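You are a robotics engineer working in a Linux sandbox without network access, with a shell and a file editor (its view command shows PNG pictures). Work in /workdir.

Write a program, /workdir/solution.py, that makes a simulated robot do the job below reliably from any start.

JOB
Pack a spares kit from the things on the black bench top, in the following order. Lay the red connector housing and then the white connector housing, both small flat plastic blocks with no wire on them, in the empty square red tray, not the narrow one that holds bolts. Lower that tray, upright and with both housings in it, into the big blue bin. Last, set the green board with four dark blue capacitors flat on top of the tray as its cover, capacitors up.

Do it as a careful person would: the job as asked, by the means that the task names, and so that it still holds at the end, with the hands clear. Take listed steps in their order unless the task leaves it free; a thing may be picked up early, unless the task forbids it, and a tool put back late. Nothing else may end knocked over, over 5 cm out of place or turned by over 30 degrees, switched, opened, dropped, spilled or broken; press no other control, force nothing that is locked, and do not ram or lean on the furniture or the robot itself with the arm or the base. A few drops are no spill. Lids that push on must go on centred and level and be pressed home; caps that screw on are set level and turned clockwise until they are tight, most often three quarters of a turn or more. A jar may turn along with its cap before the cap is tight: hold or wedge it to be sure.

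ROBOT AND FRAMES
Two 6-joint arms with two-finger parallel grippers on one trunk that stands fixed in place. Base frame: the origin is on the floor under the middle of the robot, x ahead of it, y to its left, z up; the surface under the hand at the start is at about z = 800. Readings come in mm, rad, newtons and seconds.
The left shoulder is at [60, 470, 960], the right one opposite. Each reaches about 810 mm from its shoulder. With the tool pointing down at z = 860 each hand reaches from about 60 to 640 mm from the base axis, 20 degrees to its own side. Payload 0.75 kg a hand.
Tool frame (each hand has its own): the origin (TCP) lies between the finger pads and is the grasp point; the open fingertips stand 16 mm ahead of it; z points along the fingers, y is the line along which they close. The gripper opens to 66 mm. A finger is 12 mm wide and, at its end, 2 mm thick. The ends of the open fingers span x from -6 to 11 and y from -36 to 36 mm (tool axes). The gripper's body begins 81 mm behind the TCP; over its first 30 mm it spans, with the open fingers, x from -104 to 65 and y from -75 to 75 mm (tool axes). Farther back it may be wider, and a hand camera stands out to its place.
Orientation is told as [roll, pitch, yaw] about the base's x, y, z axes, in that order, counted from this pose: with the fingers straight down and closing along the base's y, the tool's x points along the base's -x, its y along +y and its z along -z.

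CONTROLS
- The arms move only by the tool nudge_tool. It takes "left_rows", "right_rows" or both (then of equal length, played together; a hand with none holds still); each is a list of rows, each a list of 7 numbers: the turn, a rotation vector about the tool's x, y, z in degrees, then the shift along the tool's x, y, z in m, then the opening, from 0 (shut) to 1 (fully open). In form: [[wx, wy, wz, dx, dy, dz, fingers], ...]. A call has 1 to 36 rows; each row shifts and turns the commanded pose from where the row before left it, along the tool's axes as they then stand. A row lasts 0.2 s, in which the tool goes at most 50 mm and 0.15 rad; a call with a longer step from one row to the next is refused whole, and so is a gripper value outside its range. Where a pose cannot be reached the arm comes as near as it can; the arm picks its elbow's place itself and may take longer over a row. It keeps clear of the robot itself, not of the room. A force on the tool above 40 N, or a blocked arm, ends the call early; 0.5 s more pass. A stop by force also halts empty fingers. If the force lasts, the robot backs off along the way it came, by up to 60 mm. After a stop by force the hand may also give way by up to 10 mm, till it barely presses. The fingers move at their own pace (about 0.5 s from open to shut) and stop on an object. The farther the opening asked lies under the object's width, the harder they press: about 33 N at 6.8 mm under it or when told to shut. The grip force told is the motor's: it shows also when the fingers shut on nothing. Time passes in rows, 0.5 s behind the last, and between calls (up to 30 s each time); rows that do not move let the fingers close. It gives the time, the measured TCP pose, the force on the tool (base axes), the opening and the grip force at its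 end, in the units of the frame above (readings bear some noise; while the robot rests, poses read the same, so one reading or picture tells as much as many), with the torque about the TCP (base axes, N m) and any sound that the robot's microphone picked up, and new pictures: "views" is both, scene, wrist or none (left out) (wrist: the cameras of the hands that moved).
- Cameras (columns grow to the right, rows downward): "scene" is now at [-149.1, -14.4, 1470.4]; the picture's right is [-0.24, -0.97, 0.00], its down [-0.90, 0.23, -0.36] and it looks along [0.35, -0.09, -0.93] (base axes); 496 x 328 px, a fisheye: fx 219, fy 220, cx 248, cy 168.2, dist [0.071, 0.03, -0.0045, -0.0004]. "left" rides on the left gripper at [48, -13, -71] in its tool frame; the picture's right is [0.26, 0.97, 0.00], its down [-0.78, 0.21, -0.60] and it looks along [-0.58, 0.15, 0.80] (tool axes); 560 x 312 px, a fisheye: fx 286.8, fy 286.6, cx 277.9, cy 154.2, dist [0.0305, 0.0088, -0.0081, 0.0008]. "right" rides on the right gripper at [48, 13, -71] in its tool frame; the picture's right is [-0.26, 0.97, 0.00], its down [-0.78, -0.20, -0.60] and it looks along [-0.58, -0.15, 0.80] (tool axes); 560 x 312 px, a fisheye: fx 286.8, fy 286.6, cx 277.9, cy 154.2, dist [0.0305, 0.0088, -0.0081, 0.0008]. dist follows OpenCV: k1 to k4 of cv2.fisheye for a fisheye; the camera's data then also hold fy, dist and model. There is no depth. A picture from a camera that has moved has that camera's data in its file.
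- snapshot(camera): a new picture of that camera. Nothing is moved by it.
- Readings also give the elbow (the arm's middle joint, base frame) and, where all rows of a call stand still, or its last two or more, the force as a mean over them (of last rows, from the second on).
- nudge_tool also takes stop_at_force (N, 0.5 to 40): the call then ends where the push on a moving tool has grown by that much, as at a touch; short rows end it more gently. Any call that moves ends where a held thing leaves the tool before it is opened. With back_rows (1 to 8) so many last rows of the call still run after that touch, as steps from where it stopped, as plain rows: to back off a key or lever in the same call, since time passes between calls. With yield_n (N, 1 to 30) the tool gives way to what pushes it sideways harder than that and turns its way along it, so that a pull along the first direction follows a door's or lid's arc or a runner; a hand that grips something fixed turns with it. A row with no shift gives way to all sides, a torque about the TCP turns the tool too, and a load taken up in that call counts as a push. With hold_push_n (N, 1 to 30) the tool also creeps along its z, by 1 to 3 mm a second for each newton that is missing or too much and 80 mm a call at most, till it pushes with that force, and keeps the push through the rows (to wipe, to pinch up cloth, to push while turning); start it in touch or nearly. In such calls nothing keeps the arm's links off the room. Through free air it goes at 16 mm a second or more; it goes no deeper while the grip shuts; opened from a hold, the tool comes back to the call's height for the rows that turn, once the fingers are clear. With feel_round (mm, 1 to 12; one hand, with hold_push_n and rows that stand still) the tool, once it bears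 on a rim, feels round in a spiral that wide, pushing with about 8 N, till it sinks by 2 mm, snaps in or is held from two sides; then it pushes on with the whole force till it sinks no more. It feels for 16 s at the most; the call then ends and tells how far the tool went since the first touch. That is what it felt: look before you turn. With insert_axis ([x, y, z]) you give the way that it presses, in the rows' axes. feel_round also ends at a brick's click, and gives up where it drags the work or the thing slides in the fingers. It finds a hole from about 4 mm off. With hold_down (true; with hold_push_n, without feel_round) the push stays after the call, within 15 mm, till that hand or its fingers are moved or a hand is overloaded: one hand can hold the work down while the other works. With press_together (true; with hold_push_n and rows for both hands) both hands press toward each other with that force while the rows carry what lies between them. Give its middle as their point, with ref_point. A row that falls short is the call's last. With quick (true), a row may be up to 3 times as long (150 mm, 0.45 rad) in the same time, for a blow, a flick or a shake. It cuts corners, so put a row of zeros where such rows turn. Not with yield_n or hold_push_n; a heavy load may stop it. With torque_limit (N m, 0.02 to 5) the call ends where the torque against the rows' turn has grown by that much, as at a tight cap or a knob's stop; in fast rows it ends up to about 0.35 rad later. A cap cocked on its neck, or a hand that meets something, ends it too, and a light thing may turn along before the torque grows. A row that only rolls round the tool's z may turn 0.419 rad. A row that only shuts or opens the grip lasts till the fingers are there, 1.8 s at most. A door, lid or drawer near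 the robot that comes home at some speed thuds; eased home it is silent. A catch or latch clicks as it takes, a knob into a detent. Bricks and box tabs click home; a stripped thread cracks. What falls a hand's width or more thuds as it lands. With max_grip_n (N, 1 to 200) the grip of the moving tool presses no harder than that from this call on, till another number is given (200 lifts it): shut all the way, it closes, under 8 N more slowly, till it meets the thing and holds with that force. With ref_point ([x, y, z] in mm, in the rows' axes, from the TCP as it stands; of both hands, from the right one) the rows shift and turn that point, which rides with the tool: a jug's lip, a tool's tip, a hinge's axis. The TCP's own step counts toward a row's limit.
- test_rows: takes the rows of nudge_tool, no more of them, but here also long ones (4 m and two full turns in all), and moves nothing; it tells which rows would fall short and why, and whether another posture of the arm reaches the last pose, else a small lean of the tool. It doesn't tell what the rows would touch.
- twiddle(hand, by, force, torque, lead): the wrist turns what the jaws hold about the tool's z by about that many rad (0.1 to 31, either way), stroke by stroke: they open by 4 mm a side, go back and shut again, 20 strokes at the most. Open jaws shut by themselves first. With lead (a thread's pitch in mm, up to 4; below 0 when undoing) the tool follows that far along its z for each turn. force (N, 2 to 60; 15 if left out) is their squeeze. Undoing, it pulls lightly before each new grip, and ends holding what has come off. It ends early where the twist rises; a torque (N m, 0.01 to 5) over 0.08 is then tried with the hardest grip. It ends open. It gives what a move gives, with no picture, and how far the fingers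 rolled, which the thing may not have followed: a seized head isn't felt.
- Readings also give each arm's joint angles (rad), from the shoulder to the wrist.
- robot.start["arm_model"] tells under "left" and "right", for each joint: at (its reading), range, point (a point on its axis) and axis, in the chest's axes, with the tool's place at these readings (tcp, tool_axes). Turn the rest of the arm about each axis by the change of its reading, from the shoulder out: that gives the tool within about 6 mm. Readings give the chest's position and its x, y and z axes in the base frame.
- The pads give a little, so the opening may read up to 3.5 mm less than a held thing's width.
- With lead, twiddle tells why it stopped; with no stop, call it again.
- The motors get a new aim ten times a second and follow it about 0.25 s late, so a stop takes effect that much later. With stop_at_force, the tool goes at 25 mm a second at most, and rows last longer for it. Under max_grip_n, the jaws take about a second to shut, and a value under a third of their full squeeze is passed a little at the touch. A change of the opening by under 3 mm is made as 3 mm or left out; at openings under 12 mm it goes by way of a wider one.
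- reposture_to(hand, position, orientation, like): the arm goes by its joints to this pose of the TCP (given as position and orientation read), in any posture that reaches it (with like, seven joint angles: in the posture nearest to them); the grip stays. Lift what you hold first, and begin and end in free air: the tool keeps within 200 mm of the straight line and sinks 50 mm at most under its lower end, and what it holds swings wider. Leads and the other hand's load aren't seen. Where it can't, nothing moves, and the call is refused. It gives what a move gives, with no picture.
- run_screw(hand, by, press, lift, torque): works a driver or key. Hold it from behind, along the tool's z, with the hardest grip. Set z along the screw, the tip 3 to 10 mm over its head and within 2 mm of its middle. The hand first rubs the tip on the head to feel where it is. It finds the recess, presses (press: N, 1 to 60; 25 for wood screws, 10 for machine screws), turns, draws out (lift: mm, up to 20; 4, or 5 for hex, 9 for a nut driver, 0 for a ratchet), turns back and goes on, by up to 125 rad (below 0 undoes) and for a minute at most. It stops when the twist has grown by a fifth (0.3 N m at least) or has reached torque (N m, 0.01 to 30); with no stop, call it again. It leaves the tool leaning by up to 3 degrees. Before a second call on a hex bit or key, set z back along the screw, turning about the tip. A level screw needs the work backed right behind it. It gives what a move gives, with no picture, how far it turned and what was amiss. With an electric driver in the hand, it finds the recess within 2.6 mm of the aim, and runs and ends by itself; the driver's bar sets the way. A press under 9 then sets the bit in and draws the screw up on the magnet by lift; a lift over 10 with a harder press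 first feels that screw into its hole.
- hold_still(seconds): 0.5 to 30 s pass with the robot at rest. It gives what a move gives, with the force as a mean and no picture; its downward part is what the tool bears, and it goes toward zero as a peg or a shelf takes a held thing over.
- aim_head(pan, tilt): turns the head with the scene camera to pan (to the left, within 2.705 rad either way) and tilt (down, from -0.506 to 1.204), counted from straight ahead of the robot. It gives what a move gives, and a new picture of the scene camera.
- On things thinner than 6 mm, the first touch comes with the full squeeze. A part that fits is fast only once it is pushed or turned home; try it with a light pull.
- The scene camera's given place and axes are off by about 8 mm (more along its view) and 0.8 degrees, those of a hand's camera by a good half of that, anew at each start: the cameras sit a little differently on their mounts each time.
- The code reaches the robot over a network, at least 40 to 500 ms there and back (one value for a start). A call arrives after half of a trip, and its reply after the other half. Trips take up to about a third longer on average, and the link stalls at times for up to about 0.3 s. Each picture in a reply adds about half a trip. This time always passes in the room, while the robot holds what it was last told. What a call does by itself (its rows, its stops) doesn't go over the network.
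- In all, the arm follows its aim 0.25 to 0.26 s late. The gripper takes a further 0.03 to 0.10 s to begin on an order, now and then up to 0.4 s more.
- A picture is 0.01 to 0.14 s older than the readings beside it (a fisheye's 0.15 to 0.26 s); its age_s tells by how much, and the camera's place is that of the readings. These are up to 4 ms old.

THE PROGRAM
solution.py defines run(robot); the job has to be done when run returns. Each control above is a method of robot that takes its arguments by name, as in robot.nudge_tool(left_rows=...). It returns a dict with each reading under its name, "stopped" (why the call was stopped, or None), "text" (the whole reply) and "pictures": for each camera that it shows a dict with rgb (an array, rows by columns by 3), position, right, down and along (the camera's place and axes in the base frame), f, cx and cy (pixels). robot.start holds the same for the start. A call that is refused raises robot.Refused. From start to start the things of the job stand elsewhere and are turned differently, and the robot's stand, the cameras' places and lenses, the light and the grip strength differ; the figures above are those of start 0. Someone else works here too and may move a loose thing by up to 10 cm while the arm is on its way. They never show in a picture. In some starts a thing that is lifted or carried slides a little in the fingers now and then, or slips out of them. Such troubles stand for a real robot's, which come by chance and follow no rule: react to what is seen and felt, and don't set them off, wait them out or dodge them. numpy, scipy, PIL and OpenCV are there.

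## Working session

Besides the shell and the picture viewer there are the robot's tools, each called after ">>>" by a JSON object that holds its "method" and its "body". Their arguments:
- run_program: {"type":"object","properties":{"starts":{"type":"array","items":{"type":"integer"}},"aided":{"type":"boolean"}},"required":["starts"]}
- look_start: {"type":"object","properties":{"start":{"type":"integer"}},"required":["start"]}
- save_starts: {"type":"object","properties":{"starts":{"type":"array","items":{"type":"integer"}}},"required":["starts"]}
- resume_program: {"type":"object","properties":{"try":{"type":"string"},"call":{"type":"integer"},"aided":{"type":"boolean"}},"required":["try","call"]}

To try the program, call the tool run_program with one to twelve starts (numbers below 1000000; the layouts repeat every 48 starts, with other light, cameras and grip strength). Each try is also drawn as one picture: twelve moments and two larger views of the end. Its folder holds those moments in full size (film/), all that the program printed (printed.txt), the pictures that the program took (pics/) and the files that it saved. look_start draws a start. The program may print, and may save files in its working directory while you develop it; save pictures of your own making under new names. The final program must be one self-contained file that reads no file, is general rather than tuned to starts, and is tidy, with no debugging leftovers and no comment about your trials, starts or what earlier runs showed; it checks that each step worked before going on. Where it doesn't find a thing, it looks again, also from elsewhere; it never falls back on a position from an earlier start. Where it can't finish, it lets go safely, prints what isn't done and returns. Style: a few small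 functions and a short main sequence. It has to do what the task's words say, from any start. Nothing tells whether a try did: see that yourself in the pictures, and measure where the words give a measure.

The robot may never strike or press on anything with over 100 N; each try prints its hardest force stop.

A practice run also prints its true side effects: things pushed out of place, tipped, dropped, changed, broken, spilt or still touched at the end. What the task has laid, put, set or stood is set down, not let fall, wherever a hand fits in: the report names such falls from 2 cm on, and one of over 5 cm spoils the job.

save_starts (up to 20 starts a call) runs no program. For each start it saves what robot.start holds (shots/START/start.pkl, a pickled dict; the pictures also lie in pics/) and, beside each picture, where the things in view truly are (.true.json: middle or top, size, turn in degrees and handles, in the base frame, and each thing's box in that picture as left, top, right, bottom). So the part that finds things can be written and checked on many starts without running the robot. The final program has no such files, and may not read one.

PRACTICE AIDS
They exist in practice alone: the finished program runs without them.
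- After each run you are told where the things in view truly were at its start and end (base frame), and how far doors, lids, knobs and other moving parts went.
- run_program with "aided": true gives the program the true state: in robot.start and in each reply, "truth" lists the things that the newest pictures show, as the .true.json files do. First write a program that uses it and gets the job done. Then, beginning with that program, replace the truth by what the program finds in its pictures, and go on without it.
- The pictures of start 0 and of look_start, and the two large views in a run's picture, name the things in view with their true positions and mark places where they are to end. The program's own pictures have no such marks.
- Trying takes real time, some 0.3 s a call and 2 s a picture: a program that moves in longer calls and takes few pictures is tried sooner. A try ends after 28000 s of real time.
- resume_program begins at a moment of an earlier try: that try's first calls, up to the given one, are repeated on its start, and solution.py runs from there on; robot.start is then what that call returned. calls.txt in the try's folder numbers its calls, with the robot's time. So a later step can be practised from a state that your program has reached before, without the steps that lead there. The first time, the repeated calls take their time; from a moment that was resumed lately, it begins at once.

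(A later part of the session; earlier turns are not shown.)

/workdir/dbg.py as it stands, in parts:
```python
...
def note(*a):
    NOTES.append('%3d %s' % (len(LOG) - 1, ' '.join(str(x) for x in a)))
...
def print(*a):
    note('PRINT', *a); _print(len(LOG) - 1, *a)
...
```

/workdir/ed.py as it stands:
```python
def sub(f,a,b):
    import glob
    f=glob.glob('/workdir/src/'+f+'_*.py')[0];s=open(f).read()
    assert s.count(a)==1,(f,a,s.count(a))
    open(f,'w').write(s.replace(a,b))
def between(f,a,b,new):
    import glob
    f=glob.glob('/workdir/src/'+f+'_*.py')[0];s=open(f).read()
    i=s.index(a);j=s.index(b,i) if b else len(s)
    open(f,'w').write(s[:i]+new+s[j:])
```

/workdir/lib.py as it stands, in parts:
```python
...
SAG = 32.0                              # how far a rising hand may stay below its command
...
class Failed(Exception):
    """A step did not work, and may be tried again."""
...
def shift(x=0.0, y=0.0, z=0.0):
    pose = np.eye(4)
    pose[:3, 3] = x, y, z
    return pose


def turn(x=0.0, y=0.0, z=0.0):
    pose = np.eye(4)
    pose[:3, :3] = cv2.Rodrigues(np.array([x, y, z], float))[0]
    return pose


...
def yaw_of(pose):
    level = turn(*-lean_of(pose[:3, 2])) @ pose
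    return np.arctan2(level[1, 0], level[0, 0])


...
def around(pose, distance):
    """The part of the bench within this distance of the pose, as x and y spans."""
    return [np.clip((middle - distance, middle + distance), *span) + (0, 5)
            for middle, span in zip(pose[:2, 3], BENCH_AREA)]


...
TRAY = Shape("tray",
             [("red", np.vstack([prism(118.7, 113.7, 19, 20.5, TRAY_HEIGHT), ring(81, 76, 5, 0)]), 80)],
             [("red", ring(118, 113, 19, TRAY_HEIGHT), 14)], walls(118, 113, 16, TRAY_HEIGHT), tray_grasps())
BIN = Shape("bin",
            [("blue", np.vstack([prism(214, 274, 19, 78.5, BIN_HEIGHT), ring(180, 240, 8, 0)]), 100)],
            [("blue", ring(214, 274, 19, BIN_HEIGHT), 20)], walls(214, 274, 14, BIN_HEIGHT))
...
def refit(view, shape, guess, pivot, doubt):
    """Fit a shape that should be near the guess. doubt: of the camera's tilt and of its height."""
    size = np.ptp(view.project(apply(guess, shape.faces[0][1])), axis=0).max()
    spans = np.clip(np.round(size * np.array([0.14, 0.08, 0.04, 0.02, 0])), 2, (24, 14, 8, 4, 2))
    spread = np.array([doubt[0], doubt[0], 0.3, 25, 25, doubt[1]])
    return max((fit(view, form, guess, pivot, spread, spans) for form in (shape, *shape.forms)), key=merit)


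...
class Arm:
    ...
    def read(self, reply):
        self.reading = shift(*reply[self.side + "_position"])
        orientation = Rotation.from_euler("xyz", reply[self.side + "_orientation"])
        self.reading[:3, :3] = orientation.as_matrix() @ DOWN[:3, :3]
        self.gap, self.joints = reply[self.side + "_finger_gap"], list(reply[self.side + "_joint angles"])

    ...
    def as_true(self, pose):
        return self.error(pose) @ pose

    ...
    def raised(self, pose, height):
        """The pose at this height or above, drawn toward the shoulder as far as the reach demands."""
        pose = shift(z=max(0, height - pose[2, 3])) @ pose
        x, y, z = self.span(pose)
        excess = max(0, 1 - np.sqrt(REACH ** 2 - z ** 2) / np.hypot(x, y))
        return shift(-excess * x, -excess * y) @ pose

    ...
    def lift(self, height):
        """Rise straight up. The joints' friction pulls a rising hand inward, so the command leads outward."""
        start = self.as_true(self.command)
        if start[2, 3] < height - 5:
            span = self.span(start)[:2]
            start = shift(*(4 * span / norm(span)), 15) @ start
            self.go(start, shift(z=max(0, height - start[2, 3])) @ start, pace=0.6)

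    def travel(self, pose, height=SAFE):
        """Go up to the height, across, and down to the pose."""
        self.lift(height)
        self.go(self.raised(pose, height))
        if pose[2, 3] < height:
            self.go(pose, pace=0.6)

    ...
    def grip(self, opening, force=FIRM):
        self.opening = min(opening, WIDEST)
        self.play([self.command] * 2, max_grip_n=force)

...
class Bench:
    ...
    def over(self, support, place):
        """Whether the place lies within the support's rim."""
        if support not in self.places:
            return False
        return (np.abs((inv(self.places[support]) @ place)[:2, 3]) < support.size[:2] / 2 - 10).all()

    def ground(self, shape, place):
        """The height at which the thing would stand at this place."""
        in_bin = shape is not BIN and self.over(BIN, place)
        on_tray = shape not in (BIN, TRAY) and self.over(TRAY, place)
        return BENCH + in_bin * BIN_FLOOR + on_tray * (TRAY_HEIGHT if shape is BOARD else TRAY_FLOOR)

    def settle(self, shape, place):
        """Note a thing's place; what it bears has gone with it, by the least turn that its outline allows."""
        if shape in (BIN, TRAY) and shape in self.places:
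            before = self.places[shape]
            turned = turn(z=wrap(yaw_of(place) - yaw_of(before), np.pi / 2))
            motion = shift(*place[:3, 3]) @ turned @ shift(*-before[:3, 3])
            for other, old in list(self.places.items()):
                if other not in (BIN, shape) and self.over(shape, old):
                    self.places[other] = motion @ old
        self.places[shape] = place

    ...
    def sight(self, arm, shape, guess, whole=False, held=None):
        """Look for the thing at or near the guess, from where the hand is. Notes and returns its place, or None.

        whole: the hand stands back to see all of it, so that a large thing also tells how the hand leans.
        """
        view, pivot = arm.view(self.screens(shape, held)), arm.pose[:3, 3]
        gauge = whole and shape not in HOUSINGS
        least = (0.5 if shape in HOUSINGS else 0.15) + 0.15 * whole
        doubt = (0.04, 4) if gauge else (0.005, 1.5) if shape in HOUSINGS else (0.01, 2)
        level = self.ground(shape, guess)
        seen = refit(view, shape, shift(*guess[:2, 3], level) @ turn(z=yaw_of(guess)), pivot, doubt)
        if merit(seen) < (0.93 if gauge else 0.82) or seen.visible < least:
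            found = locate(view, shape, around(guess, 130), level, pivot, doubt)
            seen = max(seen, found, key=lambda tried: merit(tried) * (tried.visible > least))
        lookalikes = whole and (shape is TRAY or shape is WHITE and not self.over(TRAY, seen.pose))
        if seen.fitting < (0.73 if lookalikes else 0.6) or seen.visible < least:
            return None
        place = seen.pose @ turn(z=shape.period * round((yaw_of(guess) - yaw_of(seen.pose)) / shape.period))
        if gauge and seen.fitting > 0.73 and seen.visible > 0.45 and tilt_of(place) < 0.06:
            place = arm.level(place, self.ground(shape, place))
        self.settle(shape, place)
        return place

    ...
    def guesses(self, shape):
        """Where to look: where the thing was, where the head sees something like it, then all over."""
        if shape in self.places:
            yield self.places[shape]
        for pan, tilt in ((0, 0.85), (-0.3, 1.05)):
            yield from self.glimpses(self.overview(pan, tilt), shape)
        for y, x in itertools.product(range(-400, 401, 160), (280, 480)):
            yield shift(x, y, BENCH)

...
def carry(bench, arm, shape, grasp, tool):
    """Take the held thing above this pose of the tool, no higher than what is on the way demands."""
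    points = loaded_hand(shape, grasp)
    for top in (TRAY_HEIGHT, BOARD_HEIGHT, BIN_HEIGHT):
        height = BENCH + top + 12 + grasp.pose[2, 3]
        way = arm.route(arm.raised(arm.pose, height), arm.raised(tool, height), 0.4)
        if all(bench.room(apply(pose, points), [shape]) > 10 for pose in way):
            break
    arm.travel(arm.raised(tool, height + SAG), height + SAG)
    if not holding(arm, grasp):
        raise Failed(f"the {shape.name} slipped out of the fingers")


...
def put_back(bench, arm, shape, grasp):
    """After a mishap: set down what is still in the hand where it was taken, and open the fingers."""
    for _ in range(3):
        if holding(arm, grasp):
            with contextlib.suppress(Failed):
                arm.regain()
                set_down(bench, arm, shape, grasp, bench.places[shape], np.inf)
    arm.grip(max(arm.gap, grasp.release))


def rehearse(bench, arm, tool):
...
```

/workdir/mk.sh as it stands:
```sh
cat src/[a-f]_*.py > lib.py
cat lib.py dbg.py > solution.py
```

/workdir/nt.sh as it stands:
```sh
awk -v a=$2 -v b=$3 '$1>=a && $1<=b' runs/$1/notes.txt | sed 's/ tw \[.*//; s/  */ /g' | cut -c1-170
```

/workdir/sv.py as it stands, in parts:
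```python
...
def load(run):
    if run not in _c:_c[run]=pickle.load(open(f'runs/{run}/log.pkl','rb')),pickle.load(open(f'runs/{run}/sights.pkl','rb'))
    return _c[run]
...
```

View /workdir/v/a.png

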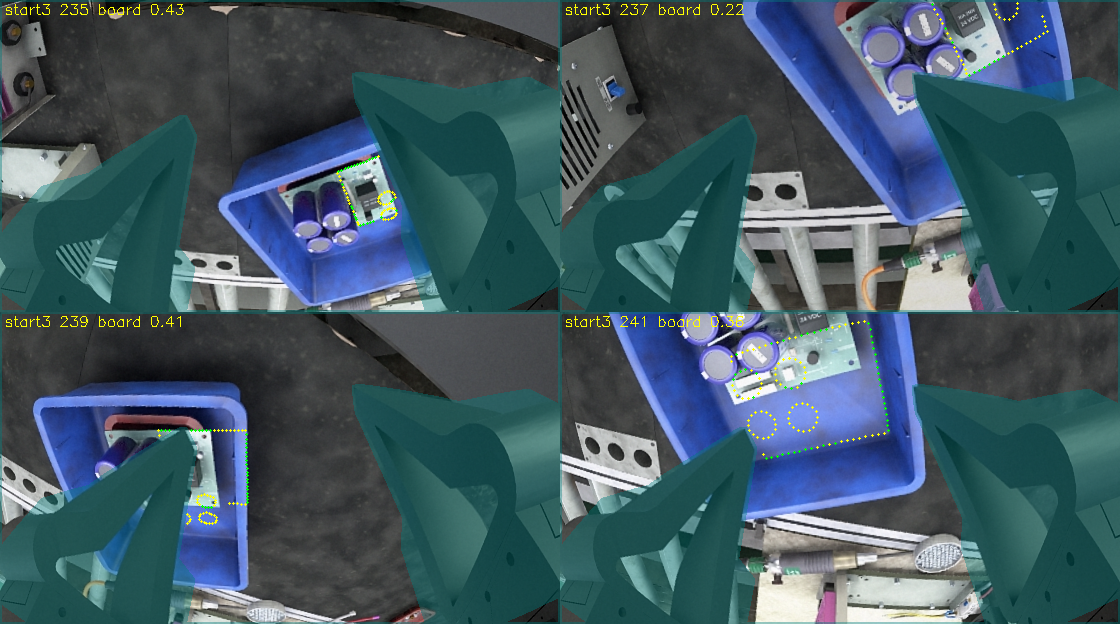

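```bash
cd /workdir && cat > e1.py <<'E'
from ed import *
sub('e','''        """Where to look: where the thing was, where the head sees something like it, then all over."""''','''        """Where to look: where the thing was, where the head sees something like it, in tray and bin, all over."""''')
sub('e','''        for y, x in itertools.product(range(-400, 401, 160), (280, 480)):''','''        yield from [place for other, place in self.places.items() if other in (TRAY, BIN) and other is not shape]
        for y, x in itertools.product(range(-400, 401, 160), (280, 480)):''')
sub('e','''    def settle(self, shape, place):''','''    def standing(self, shape, place):
        """The thing's pose if it stood upright at, or straight below, this place."""
        return shift(*place[:2, 3], self.ground(shape, place)) @ turn(z=yaw_of(place))

    def settle(self, shape, place):''')
sub('e','''        level = self.ground(shape, guess)
        seen = refit(view, shape, shift(*guess[:2, 3], level) @ turn(z=yaw_of(guess)), pivot, doubt)
''','''        seen = refit(view, shape, self.standing(shape, guess), pivot, doubt)
''')
sub('e','around(guess, 130), level, pivot','around(guess, 130), self.ground(shape, guess), pivot')
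sub('f','''                set_down(bench, arm, shape, grasp, bench.places[shape], np.inf)
''','''                set_down(bench, arm, shape, grasp, bench.places[shape], np.inf)
    if arm.opening == 0:  # shut on nothing: the thing is to be sought below the hand
        bench.settle(shape, bench.standing(shape, arm.pose @ inv(grasp.pose)))
''')
E
PYTHONPATH=. python3 e1.py && sh mk.sh && cat > ex8.py <<'E'

# ---- induced drops, to exercise the recovery
DROPS = %s
_set_down = set_down
def set_down(bench, arm, shape, grasp, goal, slack):
    for d in DROPS:
        if d[0] == shape.name and bench.over(BIN, goal):
            DROPS.remove(d)
            here = arm.as_true(arm.command); there = goal @ grasp.pose
            carry(bench, arm, shape, grasp, shift(*(d[1] * (here - there)[:2, 3])) @ there)
            arm.grip(grasp.release); note('INDUCED DROP'); arm.grip(0)
            raise Failed('induced drop')
    return _set_down(bench, arm, shape, grasp, goal, slack)
E
python3 - <<'E'
open('/workdir/solution.py','w').write(open('/workdir/lib.py').read()+open('/workdir/dbg.py').read()+open('/workdir/ex8.py').read()%"[('tray',np.random.default_rng().uniform(0.2,1)),('board',np.random.default_rng().uniform(0,0.5))]")
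E
for s in 1 4 6; do grep -h "PICK\|INDUCED" runs/027_start$s/notes.txt | cut -c1-32 | tr -s ' ' | tr '\n' ';'; echo; done
```

```text
 34 PICK left red housing grasp ; 63 PICK left white housing gras; 87 PICK left tray grasp [20] le;114 PICK right tray grasp [0] le;130 INDUCED DROP;145 PICK right tray grasp [5] le;177 PICK left board grasp [9] le;212 PICK right board grasp [9] l;231 INDUCED DROP;248 PICK right board grasp [0] l;278 PICK right board grasp [0] l;
 33 PICK right red housing grasp; 61 PICK left white housing gras; 96 PICK right tray grasp [25] l;112 INDUCED DROP;126 PICK right tray grasp [0] le;155 PICK left board grasp [0] le;190 PICK right board grasp [6] l;205 INDUCED DROP;216 PICK right board grasp [0] l;248 PICK right board grasp [0] l;
 35 PICK right red housing grasp; 67 PICK right white housing gra; 98 PICK right tray grasp [30] l;113 INDUCED DROP;129 PICK right tray grasp [15] l;158 PICK left board grasp [9] le;177 PICK left board grasp [6] le;215 PICK right board grasp [6] l;234 INDUCED DROP;258 PICK right board grasp [0] l;288 PICK right board grasp [0] l;
```

>>> {"method": "run_program", "body": {"starts": [3,8,12,14], "aided": true}}

```text
start 3: the program ran to its end; ended at 359 s after 211 calls; force stops 0; side effects: housing tray was dropped, not set down; picture: runs/028_start3/film.png
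truly, at the start (base frame, mm): connector housing middle [425.0, 178.0, 804.0], turned -22.0 degrees; red connector tray top [461.0, 23.0, 803.0], turned -47.0 degrees; connector housing middle [346.0, 88.0, 804.0], turned -23.0 degrees; red connector tray middle [461.0, 23.0, 811.0], turned -47.0 degrees; blue rework bin middle [445.0, -321.0, 840.0], turned 118.0 degrees; capacitor board middle [314.0, 318.0, 825.0], turned 9.0 degrees; brass nut middle [540.0, 280.0, 807.0], turned -80.0 degrees; hex bolt middle [545.0, 295.0, 808.0], turned -109.0 degrees; hex bolt middle [560.0, 275.0, 808.0], turned -74.0 degrees; red bolt tray middle [569.0, 288.0, 811.0], turned -91.0 degrees; brass nut middle [569.0, 303.0, 807.0], turned 172.0 degrees; hex bolt middle [580.0, 296.0, 808.0], turned 155.0 degrees
truly, at the end (base frame, mm): connector housing middle [385.0, -293.0, 808.0], turned 60.0 degrees; red connector tray top [435.0, -361.0, 807.0], turned 120.0 degrees; connector housing middle [407.0, -281.0, 808.0], turned -52.0 degrees; red connector tray middle [435.0, -361.0, 815.0], turned 120.0 degrees; blue rework bin middle [445.0, -322.0, 840.0], turned 118.0 degrees; capacitor board middle [314.0, 318.0, 825.0], turned 9.0 degrees; first spare panel lamp wire connector middle [260.0, -638.0, 1009.0], turned -117.0 degrees; first spare panel lamp twisted wires middle [257.0, -672.0, 1002.0]; first spare panel arc force wire connector middle [277.0, -685.0, 1054.0], turned -136.0 degrees; first spare panel arc force twisted wires middle [265.0, -700.0, 1018.0]; first spare panel current twisted wires middle [231.0, -716.0, 1015.0]; bare chassis fan rotor middle [434.0, -676.0, 923.0], turned to -0.0 degrees (shut 0.0, open 360.0); front panel middle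 [230.0, -712.0, 905.0], turned -90.0 degrees; first spare panel meter twisted wires middle [290.0, -760.0, 1044.0]; brass nut middle [540.0, 280.0, 807.0], turned -80.0 degrees; hex bolt middle [545.0, 295.0, 808.0], turned -109.0 degrees
truly, parts that move: bare chassis fan rotor turns from 0 (shut) to 360 (open) degrees: -0 at the start, -0 to -0 on the way, -0 at the end; bare chassis breaker toggle turns from -25 (shut) to 25 (open) degrees: -25 at the start, -25 to -25 on the way, -25 at the end; driver bit slides from 0 (shut) to 3 (open) mm: 0 at the start, 0 to 0 on the way, 0 at the end; left pallet stop turns from 0 (shut) to 175 (open) degrees: -0 at the start, -0 to -0 on the way, -0 at the end; right pallet stop turns from 0 (shut) to 175 (open) degrees: -0 at the start, -0 to -0 on the way, -0 at the end; driver direction switch turns from 0 (shut) to 90 (open) degrees: 0 at the start, 0 to 0 on the way, 0 at the end; coupler sleeve slides from 0 (shut) to 4 (open) mm: -0 at the start, -0 to -0 on the way, -0 at the end
95 Trying again: the right arm stopped short: stopped in row 7 (right hand): the held thing left the tool; the commanded pose is now the measured one.
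124 Trying again: induced drop.
135 Trying again: no hand can move the red housing.
140 Trying again: no hand can move the red housing.
145 Trying again: no hand can move the red housing.
150 Trying again: no hand can move the red housing.
155 Trying again: no hand can move the red housing.
160 Trying again: no hand can move the red housing.
165 Trying again: no hand can move the red housing.
170 Trying again: no hand can move the red housing.
175 Trying again: no hand can move the red housing.
180 Trying again: no hand can move the red housing.
185 Trying again: no hand can move the red housing.
190 Trying again: no hand can move the red housing.
195 Trying again: no hand can move the red housing.
200 Trying again: no hand can move the red housing.
205 Trying again: no hand can move the red housing.
210 Trying again: no hand can move the red housing.
211 Not done: the red housing is not laid in its place.
211 Not done: the white housing is not laid in its place.
211 Not done: the tray is not laid in its place.
211 Not done: the board is not laid in its place.

start 8: the program ran to its end; ended at 385 s after 207 calls; force stops 0; side effects: housing tray was dropped, not set down; picture: runs/028_start8/film.png
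truly, at the start (base frame, mm): connector housing middle [311.0, 35.0, 804.0], turned 116.0 degrees; red connector tray top [462.0, 114.0, 803.0], turned -132.0 degrees; connector housing middle [309.0, -101.0, 804.0], turned 152.0 degrees; red connector tray middle [462.0, 114.0, 811.0], turned -132.0 degrees; blue rework bin middle [392.0, -398.0, 840.0], turned 67.0 degrees; capacitor board middle [249.0, 162.0, 825.0], turned 77.0 degrees; brass nut middle [540.0, 230.0, 807.0], turned -80.0 degrees; hex bolt middle [545.0, 245.0, 808.0], turned -109.0 degrees; hex bolt middle [560.0, 225.0, 808.0], turned -74.0 degrees; red bolt tray middle [569.0, 238.0, 811.0], turned -91.0 degrees; brass nut middle [569.0, 253.0, 807.0], turned 172.0 degrees; hex bolt middle [580.0, 246.0, 808.0], turned 155.0 degrees; hex bolt middle [595.0, 235.0, 808.0], turned 149.0 degrees
truly, at the end (base frame, mm): connector housing middle [298.0, -349.0, 808.0], turned -94.0 degrees; red connector tray top [365.0, -421.0, 807.0], turned 157.0 degrees; connector housing middle [343.0, -307.0, 808.0], turned 2.0 degrees; red connector tray middle [365.0, -421.0, 815.0], turned 157.0 degrees; blue rework bin middle [392.0, -398.0, 840.0], turned 67.0 degrees; capacitor board middle [249.0, 162.0, 825.0], turned 77.0 degrees; first spare panel lamp wire connector middle [260.0, -688.0, 1009.0], turned -117.0 degrees; first spare panel lamp twisted wires middle [257.0, -722.0, 1002.0]; first spare panel arc force wire connector middle [278.0, -735.0, 1054.0], turned -136.0 degrees; first spare panel arc force twisted wires middle [265.0, -749.0, 1018.0]; first spare panel current twisted wires middle [231.0, -766.0, 1015.0]; bare chassis fan rotor middle [434.0, -726.0, 923.0], turned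 to -0.0 degrees (shut 0.0, open 360.0); front panel middle [230.0, -762.0, 905.0], turned -90.0 degrees; hex bolt middle [545.0, 245.0, 808.0], turned -109.0 degrees; first spare panel meter twisted wires middle [290.0, -810.0, 1044.0]; brass nut middle [569.0, 253.0, 807.0], turned 172.0 degrees
truly, parts that move: bare chassis fan rotor turns from 0 (shut) to 360 (open) degrees: -0 at the start, -0 to -0 on the way, -0 at the end; bare chassis breaker toggle turns from -25 (shut) to 25 (open) degrees: -25 at the start, -25 to -25 on the way, -25 at the end; left pallet stop turns from 0 (shut) to 175 (open) degrees: -0 at the start, -0 to -0 on the way, -0 at the end; driver bit slides from 0 (shut) to 3 (open) mm: 0 at the start, 0 to 0 on the way, 0 at the end; right pallet stop turns from 0 (shut) to 175 (open) degrees: -0 at the start, -0 to -0 on the way, -0 at the end; driver direction switch turns from 0 (shut) to 90 (open) degrees: 0 at the start, 0 to 0 on the way, 0 at the end; coupler sleeve slides from 0 (shut) to 4 (open) mm: -0 at the start, -0 to -0 on the way, -0 at the end; current knob turns from -135 (shut) to 135 (open) degrees: 0 at the start, 0 to 0 on the way, 0 at the end
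142 Trying again: induced drop.
206 Giving up: the red housing is not to be found.
207 Not done: the red housing is not laid in its place.
207 Not done: the white housing is not laid in its place.
207 Not done: the tray is not laid in its place.
207 Not done: the board is not laid in its place.

start 12: the program ran to its end; ended at 557 s after 267 calls; force stops 0; side effects: cap board was dropped, not set down; capacitor board was let fall 8 cm into its place; picture: runs/028_start12/film.png
truly, at the start (base frame, mm): connector housing middle [355.0, -31.0, 804.0], turned 130.0 degrees; red connector tray top [470.0, 29.0, 803.0], turned -161.0 degrees; connector housing middle [326.0, -167.0, 804.0], turned -151.0 degrees; red connector tray middle [470.0, 29.0, 811.0], turned -161.0 degrees; blue rework bin middle [369.0, -351.0, 840.0], turned 78.0 degrees; capacitor board middle [397.0, 296.0, 825.0], turned -9.0 degrees; bare chassis fan rotor middle [434.0, -676.0, 923.0], turned to -0.0 degrees (shut 0.0, open 360.0); brass nut middle [540.0, 280.0, 807.0], turned -80.0 degrees; bare chassis breaker toggle middle [435.0, -651.0, 838.0], turned to -25.0 degrees (shut -25.0, open 25.0); right pallet stop middle [708.0, -317.0, 800.0], turned to -0.0 degrees (shut 0.0, open 175.0); hex bolt middle [545.0, 295.0, 808.0], turned -109.0 degrees; hex bolt middle [560.0, 275.0, 808.0], turned -74.0 degrees; current knob middle [787.0, -196.0, 960.0], turned to 0.0 degrees (shut -135.0, open 135.0); spade terminal middle [608.0, 212.0, 803.0], turned 134.0 degrees; red bolt tray middle [569.0, 288.0, 811.0], turned -91.0 degrees; driver bit middle [694.0, -114.0, 818.0], slid to 0.0 (shut 0.0, open 3.0)
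truly, at the end (base frame, mm): red connector tray top [332.0, -345.0, 807.0], turned -104.0 degrees; red connector tray middle [332.0, -345.0, 815.0], turned -104.0 degrees; blue rework bin middle [369.0, -351.0, 840.0], turned 78.0 degrees; capacitor board middle [332.0, -345.0, 851.0], turned -105.0 degrees; first spare panel current twisted wires middle [231.0, -716.0, 1015.0]; bare chassis fan rotor middle [434.0, -676.0, 923.0], turned to -0.0 degrees (shut 0.0, open 360.0); bare chassis breaker toggle middle [435.0, -651.0, 838.0], turned to -25.0 degrees (shut -25.0, open 25.0); front panel middle [230.0, -712.0, 905.0], turned -90.0 degrees; first spare panel meter twisted wires middle [290.0, -760.0, 1044.0]; brass nut middle [540.0, 280.0, 807.0], turned -80.0 degrees; hex bolt middle [545.0, 295.0, 808.0], turned -109.0 degrees; brass nut middle [569.0, 303.0, 807.0], turned 172.0 degrees; hex bolt middle [560.0, 275.0, 808.0], turned -74.0 degrees; red bolt tray middle [569.0, 288.0, 811.0], turned -91.0 degrees; hex bolt middle [580.0, 296.0, 808.0], turned 155.0 degrees; bare chassis middle [428.0, -810.0, 910.0], turned -90.0 degrees
truly, parts that move: bare chassis fan rotor turns from 0 (shut) to 360 (open) degrees: -0 at the start, -0 to -0 on the way, -0 at the end; bare chassis breaker toggle turns from -25 (shut) to 25 (open) degrees: -25 at the start, -25 to -25 on the way, -25 at the end; right pallet stop turns from 0 (shut) to 175 (open) degrees: -0 at the start, -0 to -0 on the way, -0 at the end; current knob turns from -135 (shut) to 135 (open) degrees: 0 at the start, 0 to 0 on the way, 0 at the end; driver bit slides from 0 (shut) to 3 (open) mm: 0 at the start, 0 to 0 on the way, 0 at the end; driver direction switch turns from 0 (shut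) to 90 (open) degrees: 0 at the start, 0 to 0 on the way, 0 at the end; coupler sleeve slides from 0 (shut) to 4 (open) mm: -0 at the start, -0 to -0 on the way, -0 at the end
107 Trying again: induced drop.
205 Trying again: induced drop.

start 14: the program ran to its end; ended at 307 s after 163 calls; force stops 0; side effects: none; picture: runs/028_start14/film.png
truly, at the start (base frame, mm): connector housing middle [261.0, 18.0, 804.0], turned -26.0 degrees; red connector tray top [438.0, 70.0, 803.0], turned 136.0 degrees; connector housing middle [304.0, 31.0, 804.0], turned -121.0 degrees; red connector tray middle [438.0, 70.0, 811.0], turned 136.0 degrees; blue rework bin middle [428.0, -192.0, 840.0], turned -5.0 degrees; capacitor board middle [400.0, 255.0, 825.0], turned -155.0 degrees; brass nut middle [540.0, 280.0, 807.0], turned -80.0 degrees; hex bolt middle [545.0, 295.0, 808.0], turned -109.0 degrees; hex bolt middle [560.0, 275.0, 808.0], turned -74.0 degrees; red bolt tray middle [569.0, 288.0, 811.0], turned -91.0 degrees; brass nut middle [569.0, 303.0, 807.0], turned 172.0 degrees; hex bolt middle [580.0, 296.0, 808.0], turned 155.0 degrees; hex bolt middle [595.0, 285.0, 808.0], turned 149.0 degrees
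truly, at the end (base frame, mm): red connector tray top [402.0, -139.0, 807.0], turned 175.0 degrees; red connector tray middle [402.0, -139.0, 815.0], turned 175.0 degrees; blue rework bin middle [428.0, -192.0, 840.0], turned -5.0 degrees; capacitor board middle [400.0, 255.0, 825.0], turned -155.0 degrees; first spare panel lamp wire connector middle [260.0, -638.0, 1009.0], turned -117.0 degrees; first spare panel lamp twisted wires middle [257.0, -672.0, 1002.0]; first spare panel arc force wire connector middle [277.0, -685.0, 1054.0], turned -136.0 degrees; first spare panel arc force twisted wires middle [265.0, -700.0, 1018.0]; first spare panel current twisted wires middle [231.0, -716.0, 1015.0]; bare chassis fan rotor middle [434.0, -676.0, 923.0], turned to -0.0 degrees (shut 0.0, open 360.0); front panel middle [230.0, -712.0, 905.0], turned -90.0 degrees; first spare panel meter twisted wires middle [290.0, -760.0, 1044.0]; brass nut middle [569.0, 303.0, 807.0], turned 172.0 degrees; hex bolt middle [560.0, 275.0, 808.0], turned -74.0 degrees; red bolt tray middle [569.0, 288.0, 811.0], turned -91.0 degrees; hex bolt middle [580.0, 296.0, 808.0], turned 155.0 degrees
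truly, parts that move: bare chassis fan rotor turns from 0 (shut) to 360 (open) degrees: -0 at the start, -0 to -0 on the way, -0 at the end; driver bit slides from 0 (shut) to 3 (open) mm: 0 at the start, 0 to 0 on the way, 0 at the end; right pallet stop turns from 0 (shut) to 175 (open) degrees: -0 at the start, -0 to -0 on the way, -0 at the end; current knob turns from -135 (shut) to 135 (open) degrees: 0 at the start, 0 to 0 on the way, 0 at the end; bare chassis breaker toggle turns from -25 (shut) to 25 (open) degrees: -25 at the start, -25 to -25 on the way, -25 at the end; coupler sleeve slides from 0 (shut) to 4 (open) mm: -0 at the start, -0 to -0 on the way, -0 at the end; driver direction switch turns from 0 (shut) to 90 (open) degrees: 0 at the start, 0 to 0 on the way, 0 at the end; red air valve turns from 0 (shut) to 90 (open) degrees: -0 at the start, -0 to -0 on the way, -0 at the end
106 Trying again: induced drop.
162 Giving up: the white housing is not to be found.
163 Not done: the red housing is not laid in its place.
163 Not done: the white housing is not laid in its place.
163 Not done: the tray is not laid in its place.
163 Not done: the board is not laid in its place.
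```

```bash
cd /workdir && sh nt.sh 028_start3 123 136; echo; sh nt.sh 028_start8 142 170; echo; sh nt.sh 028_start12 204 267; echo;  sh nt.sh 028_start14 105 135
```

```text
123 grip 0 gap 0.0 force 18.1
124 grip 24 gap 24.0 force 0.0
124 PRINT Trying again: induced drop.
127 sight r bin r130 first 1.00/0.54 best 1.00/0.54 at [ 447.5 -319.6 800. ] yaw 117.1 tilt 0.0 moved 1.2 err [2.5 2.4] -0.9
129 sight r tray r130 first 0.38/0.85 best 1.00/0.84 at [ 438.3 -360.9 804. ] yaw -60.8 tilt 0.0 moved 43.6 err [3.3 0.1] -0.8
131 sight r tray r130 first 1.00/0.89 best 1.00/0.89 at [ 436.7 -359.3 804. ] yaw -60.8 tilt 0.0 moved 2.3 err [1.7 1.7] -0.8
132 sight r red h r130 first 0.00/1.00 best 1.00/1.00 at [ 388.6 -289.9 806.6] yaw 59.2 tilt 0.1 moved 64.5 err [3.6 3.1] -0.8
133 sight r white r130 first 0.00/1.00 best 1.00/0.70 at [ 409.7 -279.6 806.3] yaw 127.0 tilt 0.1 moved 92.8 err [2.7 1.4] -1.0
135 sight r red h r130 first 1.00/1.00 best 1.00/1.00 at [ 388.2 -289.3 802. ] yaw 57.9 tilt 0.1 moved 0.7 err [3.2 3.7] -2.1
135 PRINT Trying again: no hand can move the red housing.

142 grip 24 gap 24.0 force 0.1
142 PRINT Trying again: induced drop.
145 sight r bin r130 first 1.00/0.57 best 1.00/0.57 at [ 394.1 -400.6 800. ] yaw 67.4 tilt 0.0 moved 1.5 err [ 2.1 -2.6] 0.4
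147 sight r tray r130 first 1.00/0.94 best 1.00/0.94 at [ 366.8 -424.3 804. ] yaw -22.0 tilt 0.0 moved 37.2 err [ 1.8 -3.3] 1.0
148 sight r red h r130 first 0.00/1.00 best 0.93/1.00 at [ 299.2 -353.3 804.4] yaw 85.5 tilt 0.2 moved 117.7 err [ 1.2 -4.3] -0.5
149 sight r white r130 first 0.00/1.00 best 1.00/0.62 NONE
151 sight r white r130 first 0.00/1.00 best 0.97/0.88 at [ 342.5 -311.2 805.4] yaw -176.5 tilt 0.2 moved 108.7 err [-0.5 -4.2] 1.5
153 sight r white r130 first 1.00/1.00 best 1.00/1.00 at [ 347.5 -308. 801.7] yaw -177.0 tilt 0.2 moved 5.9 err [ 4.5 -1. ] 1.0
155 sight r red h r130 first 0.40/1.00 best 0.40/1.00 NONE
158 sight l red h r130 first 0.30/1.00 best 0.40/1.00 NONE
161 sight r red h r130 first 0.17/1.00 best 0.17/1.00 NONE
164 sight l red h r130 first 0.00/0.78 best 0.00/0.78 NONE
168 sight l red h r130 first 0.38/1.00 best 0.40/1.00 NONE

204 grip 0 gap 0.0 force 25.8
205 grip 66.0 gap 65.9 force 0.0
205 PRINT Trying again: induced drop.
207 sight r bin r130 first 1.00/0.56 best 1.00/0.56 at [ 372.8 -352.1 800. ] yaw 79.2 tilt 0.0 moved 4.1 err [ 3.8 -1.1] 1.2
209 sight r board r130 first 0.95/0.95 best 0.95/0.95 at [ 335.4 -352. 826. ] yaw 81.6 tilt 0.0 moved 4.2 err [ 4.4 -1. ] 1.6
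210 overhang [ 7.6 -2. ]
210 PICK right board grasp [6] lean 0 open 66.0 t 426.7
213 sight r board r0 first 0.99/0.54 best 0.99/0.54 at [ 330.7 -354. 825.3] yaw 82.8 tilt 0.7 moved 5.1 err [-0.3 -3. ] 2.8
218 lower r from [ 2.6 4.1 43.4] to [ 1.5 1. -0.2] lead [-0.6 -0.7 -0.5] calls 5 stretch 295
219 grip 0 gap 59.5 force 32.6
222 carry underside [111, 115, 113] lead [ 2. 2.8 11. ] gap 59.5
226 lower r from [-0.9 -1.2 24.1] to [-0.8 -0.1 -0.2] lead [2.3 1.1 4.9] calls 3 stretch 530
227 grip 66.0 gap 66.0 force 0.0
230 sight r bin r130 first 1.00/0.54 best 1.00/0.54 at [ 372.6 -352.8 800. ] yaw 79.3 tilt 0.0 moved 0.8 err [ 3.6 -1.8] 1.3
232 sight r board r130 first 0.97/0.89 best 0.97/0.89 at [364.3 -37.4 800. ] yaw 0.5 tilt 0.0 moved 3.9 err [3.3 5.6] 1.5
234 sight r tray r130 first 1.00/1.00 best 1.00/1.00 at [ 335.8 -345.4 804. ] yaw 77.6 tilt 0.0 moved 2.6 err [ 3.8 -0.4] 1.6
235 sight r red h r130 first 0.82/1.00 best 0.82/1.00 at [ 343.2 -334.5 806.8] yaw 24.7 tilt 0.0 moved 0.4 err [6.2 1.5] 1.7
236 sight r white r130 first 0.97/1.00 best 0.97/1.00 at [ 326.4 -362.8 804.9] yaw 84.3 tilt 0.1 moved 0.5 err [ 5.4 -0.8] 1.3
238 sight r board r130 first 0.97/0.90 best 0.97/0.90 at [364.1 -38.3 800. ] yaw 0.6 tilt 0.0 moved 0.9 err [3.1 4.7] 1.6
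241 sight r tray r0 first 1.00/0.49 best 1.00/0.49 at [ 336.1 -342.6 805.9] yaw 78.3 tilt 0.2 moved 2.9 err [4.1 2.4] 2.3
241 PICK right board grasp [6] lean 0 open 66.0 t 505.1
245 sight r board r0 first 0.99/0.53 best 0.99/0.53 at [360.4 -39.7 798.7] yaw 1.0 tilt 0.4 moved 4.0 err [-0.6 3.3] 2.0
249 lower r from [ 2.6 2.2 41. ] to [-0.4 0.3 0.9] lead [1.2 0.3 2.2] calls 4 stretch 529
250 grip 0 gap 59.8 force 33.0
252 carry underside [88, 116] lead [ 1.2 -1.8 8.2] gap 59.7
253 mismatch 0.04
254 carry underside [119] lead [3.9 3. 5.4] gap 59.7
260 lower r from [-1.7 -0.3 28.7] to [-0.5 0.2 1. ] lead [ 2.4 -1.6 4.2] calls 5 stretch 345
261 grip 66.0 gap 66.0 force 0.0
264 sight r bin r130 first 1.00/0.54 best 1.00/0.54 at [ 372.4 -352.7 800. ] yaw 79.3 tilt 0.0 moved 2.8 err [ 3.4 -1.7] 1.3
266 sight r board r130 first 0.97/0.85 best 0.97/0.85 at [ 337.4 -344.9 826. ] yaw -103.1 tilt 0.0 moved 1.9 err [5.4 0.1] 1.9
267 overhang [0. 0.]
267 END t 556.4 cpu 24

105 grip 0 gap 0.0 force 25.7
106 grip 24 gap 24.0 force 0.1
106 PRINT Trying again: induced drop.
109 sight r bin r130 first 1.00/0.63 best 1.00/0.63 at [ 428.6 -192.7 800. ] yaw 175.1 tilt 0.0 moved 0.9 err [ 0.6 -0.7] 0.1
111 sight r tray r130 first 0.50/0.90 best 0.94/1.00 at [ 411. -138.6 794.7] yaw -95.3 tilt 1.3 moved 45.2 err [9. 0.4] -0.3
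113 sight r tray r130 first 0.84/0.91 best 1.00/0.91 at [ 405.4 -138.9 804. ] yaw 174.9 tilt 0.0 moved 5.6 err [3.4 0.1] -0.1
114 sight r red h r130 first 0.00/1.00 best 0.97/1.00 at [ 467.1 -229.7 805.3] yaw 118.0 tilt 0.1 moved 120.4 err [3.1 0.3] 3.0
115 sight r white r130 first 0.00/1.00 best 0.53/1.00 NONE
117 sight r white r130 first 0.00/1.00 best 0.57/1.00 NONE
121 sight r white r130 first 0.62/1.00 best 0.62/1.00 NONE
123 sight r white r130 first 0.50/1.00 best 0.57/1.00 NONE
125 sight r white r130 first 0.20/1.00 best 0.70/1.00 NONE
129 sight r white r130 first 0.50/1.00 best 0.60/1.00 NONE
131 sight r white r130 first 0.28/1.00 best 0.60/1.00 NONE
133 sight r white r130 first 0.23/1.00 best 0.68/1.00 NONE
135 sight r white r130 first 0.00/1.00 best 0.55/1.00 NONE
```

```bash
cd /workdir && python3 - <<'E'
import json,glob,collections
O=json.load(open('runs/025_start22/out.json'))
print(O[1]['seq']); print(O[3]['seq'][:5])
O=json.load(open('runs/025_start11/out.json'))
print(O[16]['seq'][:5]); print(O[19]['seq'][:5])
print(collections.Counter(s[2] for d in glob.glob('runs/025*') for r in json.load(open(d+'/out.json')) for s in r['seq'][:4]))
E
for d in runs/02[678]*; do grep -h -A8 "PICK.*tray" $d/notes.txt | grep "grip 0\|carry" | sed 's/lead.*gap/gap/; s/force.*//' | tr -s ' ' | tr '\n' ';' | cut -c1-150; echo; done
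```

```text
[[-8.9, 0, 2.5, 820, 5.3], [-35.8, 15, 3.5, 910, -9.7], [-37.6, 16, 3.5, 924, -1.4], [-35.8, 15, 3.7, 877, 0.8], [-27.5, 6, 3.0, 844, 6.2], [-22.5, 0, 2.5, 833, 6.0], [-15.2, 1, 2.8, 827, 11.0], [-8.2, 2, 2.8, 820, 12.4], [-8.0, 2, 2.5, 820, 2.6], [-10.3, 0, 22.8, 821, 3.1], [-113.3, 0, 23.7, 924, -8.8]]
[[-8.7, 0, 2.5, 820, 5.9], [-16.5, 3, 2.5, 913, -9.4], [-16.5, 2, 2.5, 926, -3.6], [-14.7, 0, 2.5, 875, -1.0], [-14.4, 0, 2.5, 841, 4.7]]
[[-3.5, 0, 2.5, 815, 7.3], [-11.9, 1, 2.5, 912, -9.1], [-14.8, 1, 2.5, 925, -3.2], [-15.7, 2, 2.5, 878, 2.3], [-15.2, 2, 2.5, 843, 5.3]]
[[-7.3, 0, 2.5, 818, 6.3], [-14.9, 3, 2.5, 914, -10.8], [-16.8, 3, 2.5, 926, -1.8], [-14.9, 1, 2.5, 877, -0.7], [-13.6, 1, 2.5, 842, 4.9]]
Counter({2.5: 149, 2.3: 5, 2.8: 4, 3.5: 2, 3.7: 1})
101 grip 0 gap 2.4 ;104 carry underside [82, 103, 105] gap 2.4;

103 grip 0 gap 2.5 ;105 carry underside [39, 47] gap 2.5;139 grip 0 gap 2.5 ;140 carry underside [96] gap 0.0;162 grip 0 gap 2.5 ;165 carry underside 

127 grip 0 gap 2.5 ;129 carry underside [90, 108] gap 2.5;131 carry underside [109] gap 2.5;

106 grip 0 gap 2.6 ;108 carry underside [87, 110] gap 2.6;110 carry underside [117] gap 2.6;

104 grip 0 gap 2.4 ;107 carry underside [83, 104, 104] gap 2.4;

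 95 grip 0 gap 2.6 ; 97 carry underside [91, 109] gap 2.6; 99 carry underside [112] gap 2.6;

 96 grip 0 gap 2.4 ; 98 carry underside [33, 44] gap 2.4;125 grip 0 gap 2.4 ;127 carry underside [91, 114] gap 2.4;129 carry underside [120] gap 2.4;1

 96 grip 0 gap 2.4 ; 98 carry underside [88, 106] gap 2.4;100 carry underside [110] gap 2.4;128 grip 0 gap 2.4 ;129 carry underside [108] gap 0.0;150 

106 grip 0 gap 2.5 ;109 carry underside [95, 119, 119] gap 2.5;111 carry underside [111] gap 2.5;136 grip 0 gap 2.5 ;138 carry underside [107, 112] ga

108 grip 0 gap 2.5 ;110 carry underside [92, 118] gap 2.8;112 carry underside [119] gap 2.8;139 grip 0 gap 4.5 ;141 carry underside [110, 118] gap 2.5

100 grip 0 gap 2.5 ;102 carry underside [84, 115] gap 2.5;104 carry underside [120] gap 2.5;134 grip 0 gap 2.5 ;136 carry underside [109, 118] gap 2.5

 99 grip 0 gap 2.9 ;101 carry underside [84, 111] gap 2.9;

 93 grip 0 gap 2.4 ; 94 carry underside [90] gap 0.0;117 grip 0 gap 2.4 ;119 carry underside [87, 118] gap 2.4;121 carry underside [111] gap 2.4;

104 grip 0 gap 2.5 ;106 carry underside [35, 40] gap 2.5;135 grip 0 gap 2.5 ;137 carry underside [99, 119] gap 2.5;
```

```bash
cd /workdir && cat > e1.py <<'E'
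from ed import *
sub('f','''    arm.travel(arm.raised(tool, height + SAG), height + SAG)
''','''    gripped = arm.gap
    arm.lift(height + SAG)
    if arm.gap > gripped + 0.7:
        raise Failed(f"the {shape.name} has tipped in the fingers")
    arm.travel(arm.raised(tool, height + SAG), height + SAG)
''')
E
PYTHONPATH=. python3 e1.py && sh mk.sh && python3 - <<'E'
# how much does the gap grow over a lift in ordinary runs?
import pickle,glob,collections
C=collections.defaultdict(list)
for d in sorted(glob.glob('/workdir/runs/02[23678]*')):
    L=pickle.load(open(d+'/log.pkl','rb'))
    for i,(n,k,r) in enumerate(L[:-1]):
        for s in ('left','right'):
            if 'max_grip_n' in k and s+'_rows' in k and k[s+'_rows'][0][6]==0:
                g=r[s+'_finger_gap']; g2=L[i+1][2][s+'_finger_gap']
                C['tray' if g<7 else 'hous' if g<40 else 'board'].append(round(g2-g,1))
for k,v in C.items(): print(k,sorted(collections.Counter(v).items()))
E
```

```text
hous [(-0.1, 1), (0.0, 62)]
tray [(-2.5, 1), (-2.4, 3), (-2.2, 1), (-2.0, 1), (-1.0, 1), (0.0, 37), (24.0, 3), (24.1, 1), (65.9, 1)]
board [(-59.8, 1), (-1.0, 1), (-0.6, 2), (-0.5, 1), (-0.2, 5), (-0.1, 3), (0.0, 47), (0.2, 1), (0.3, 1)]
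```

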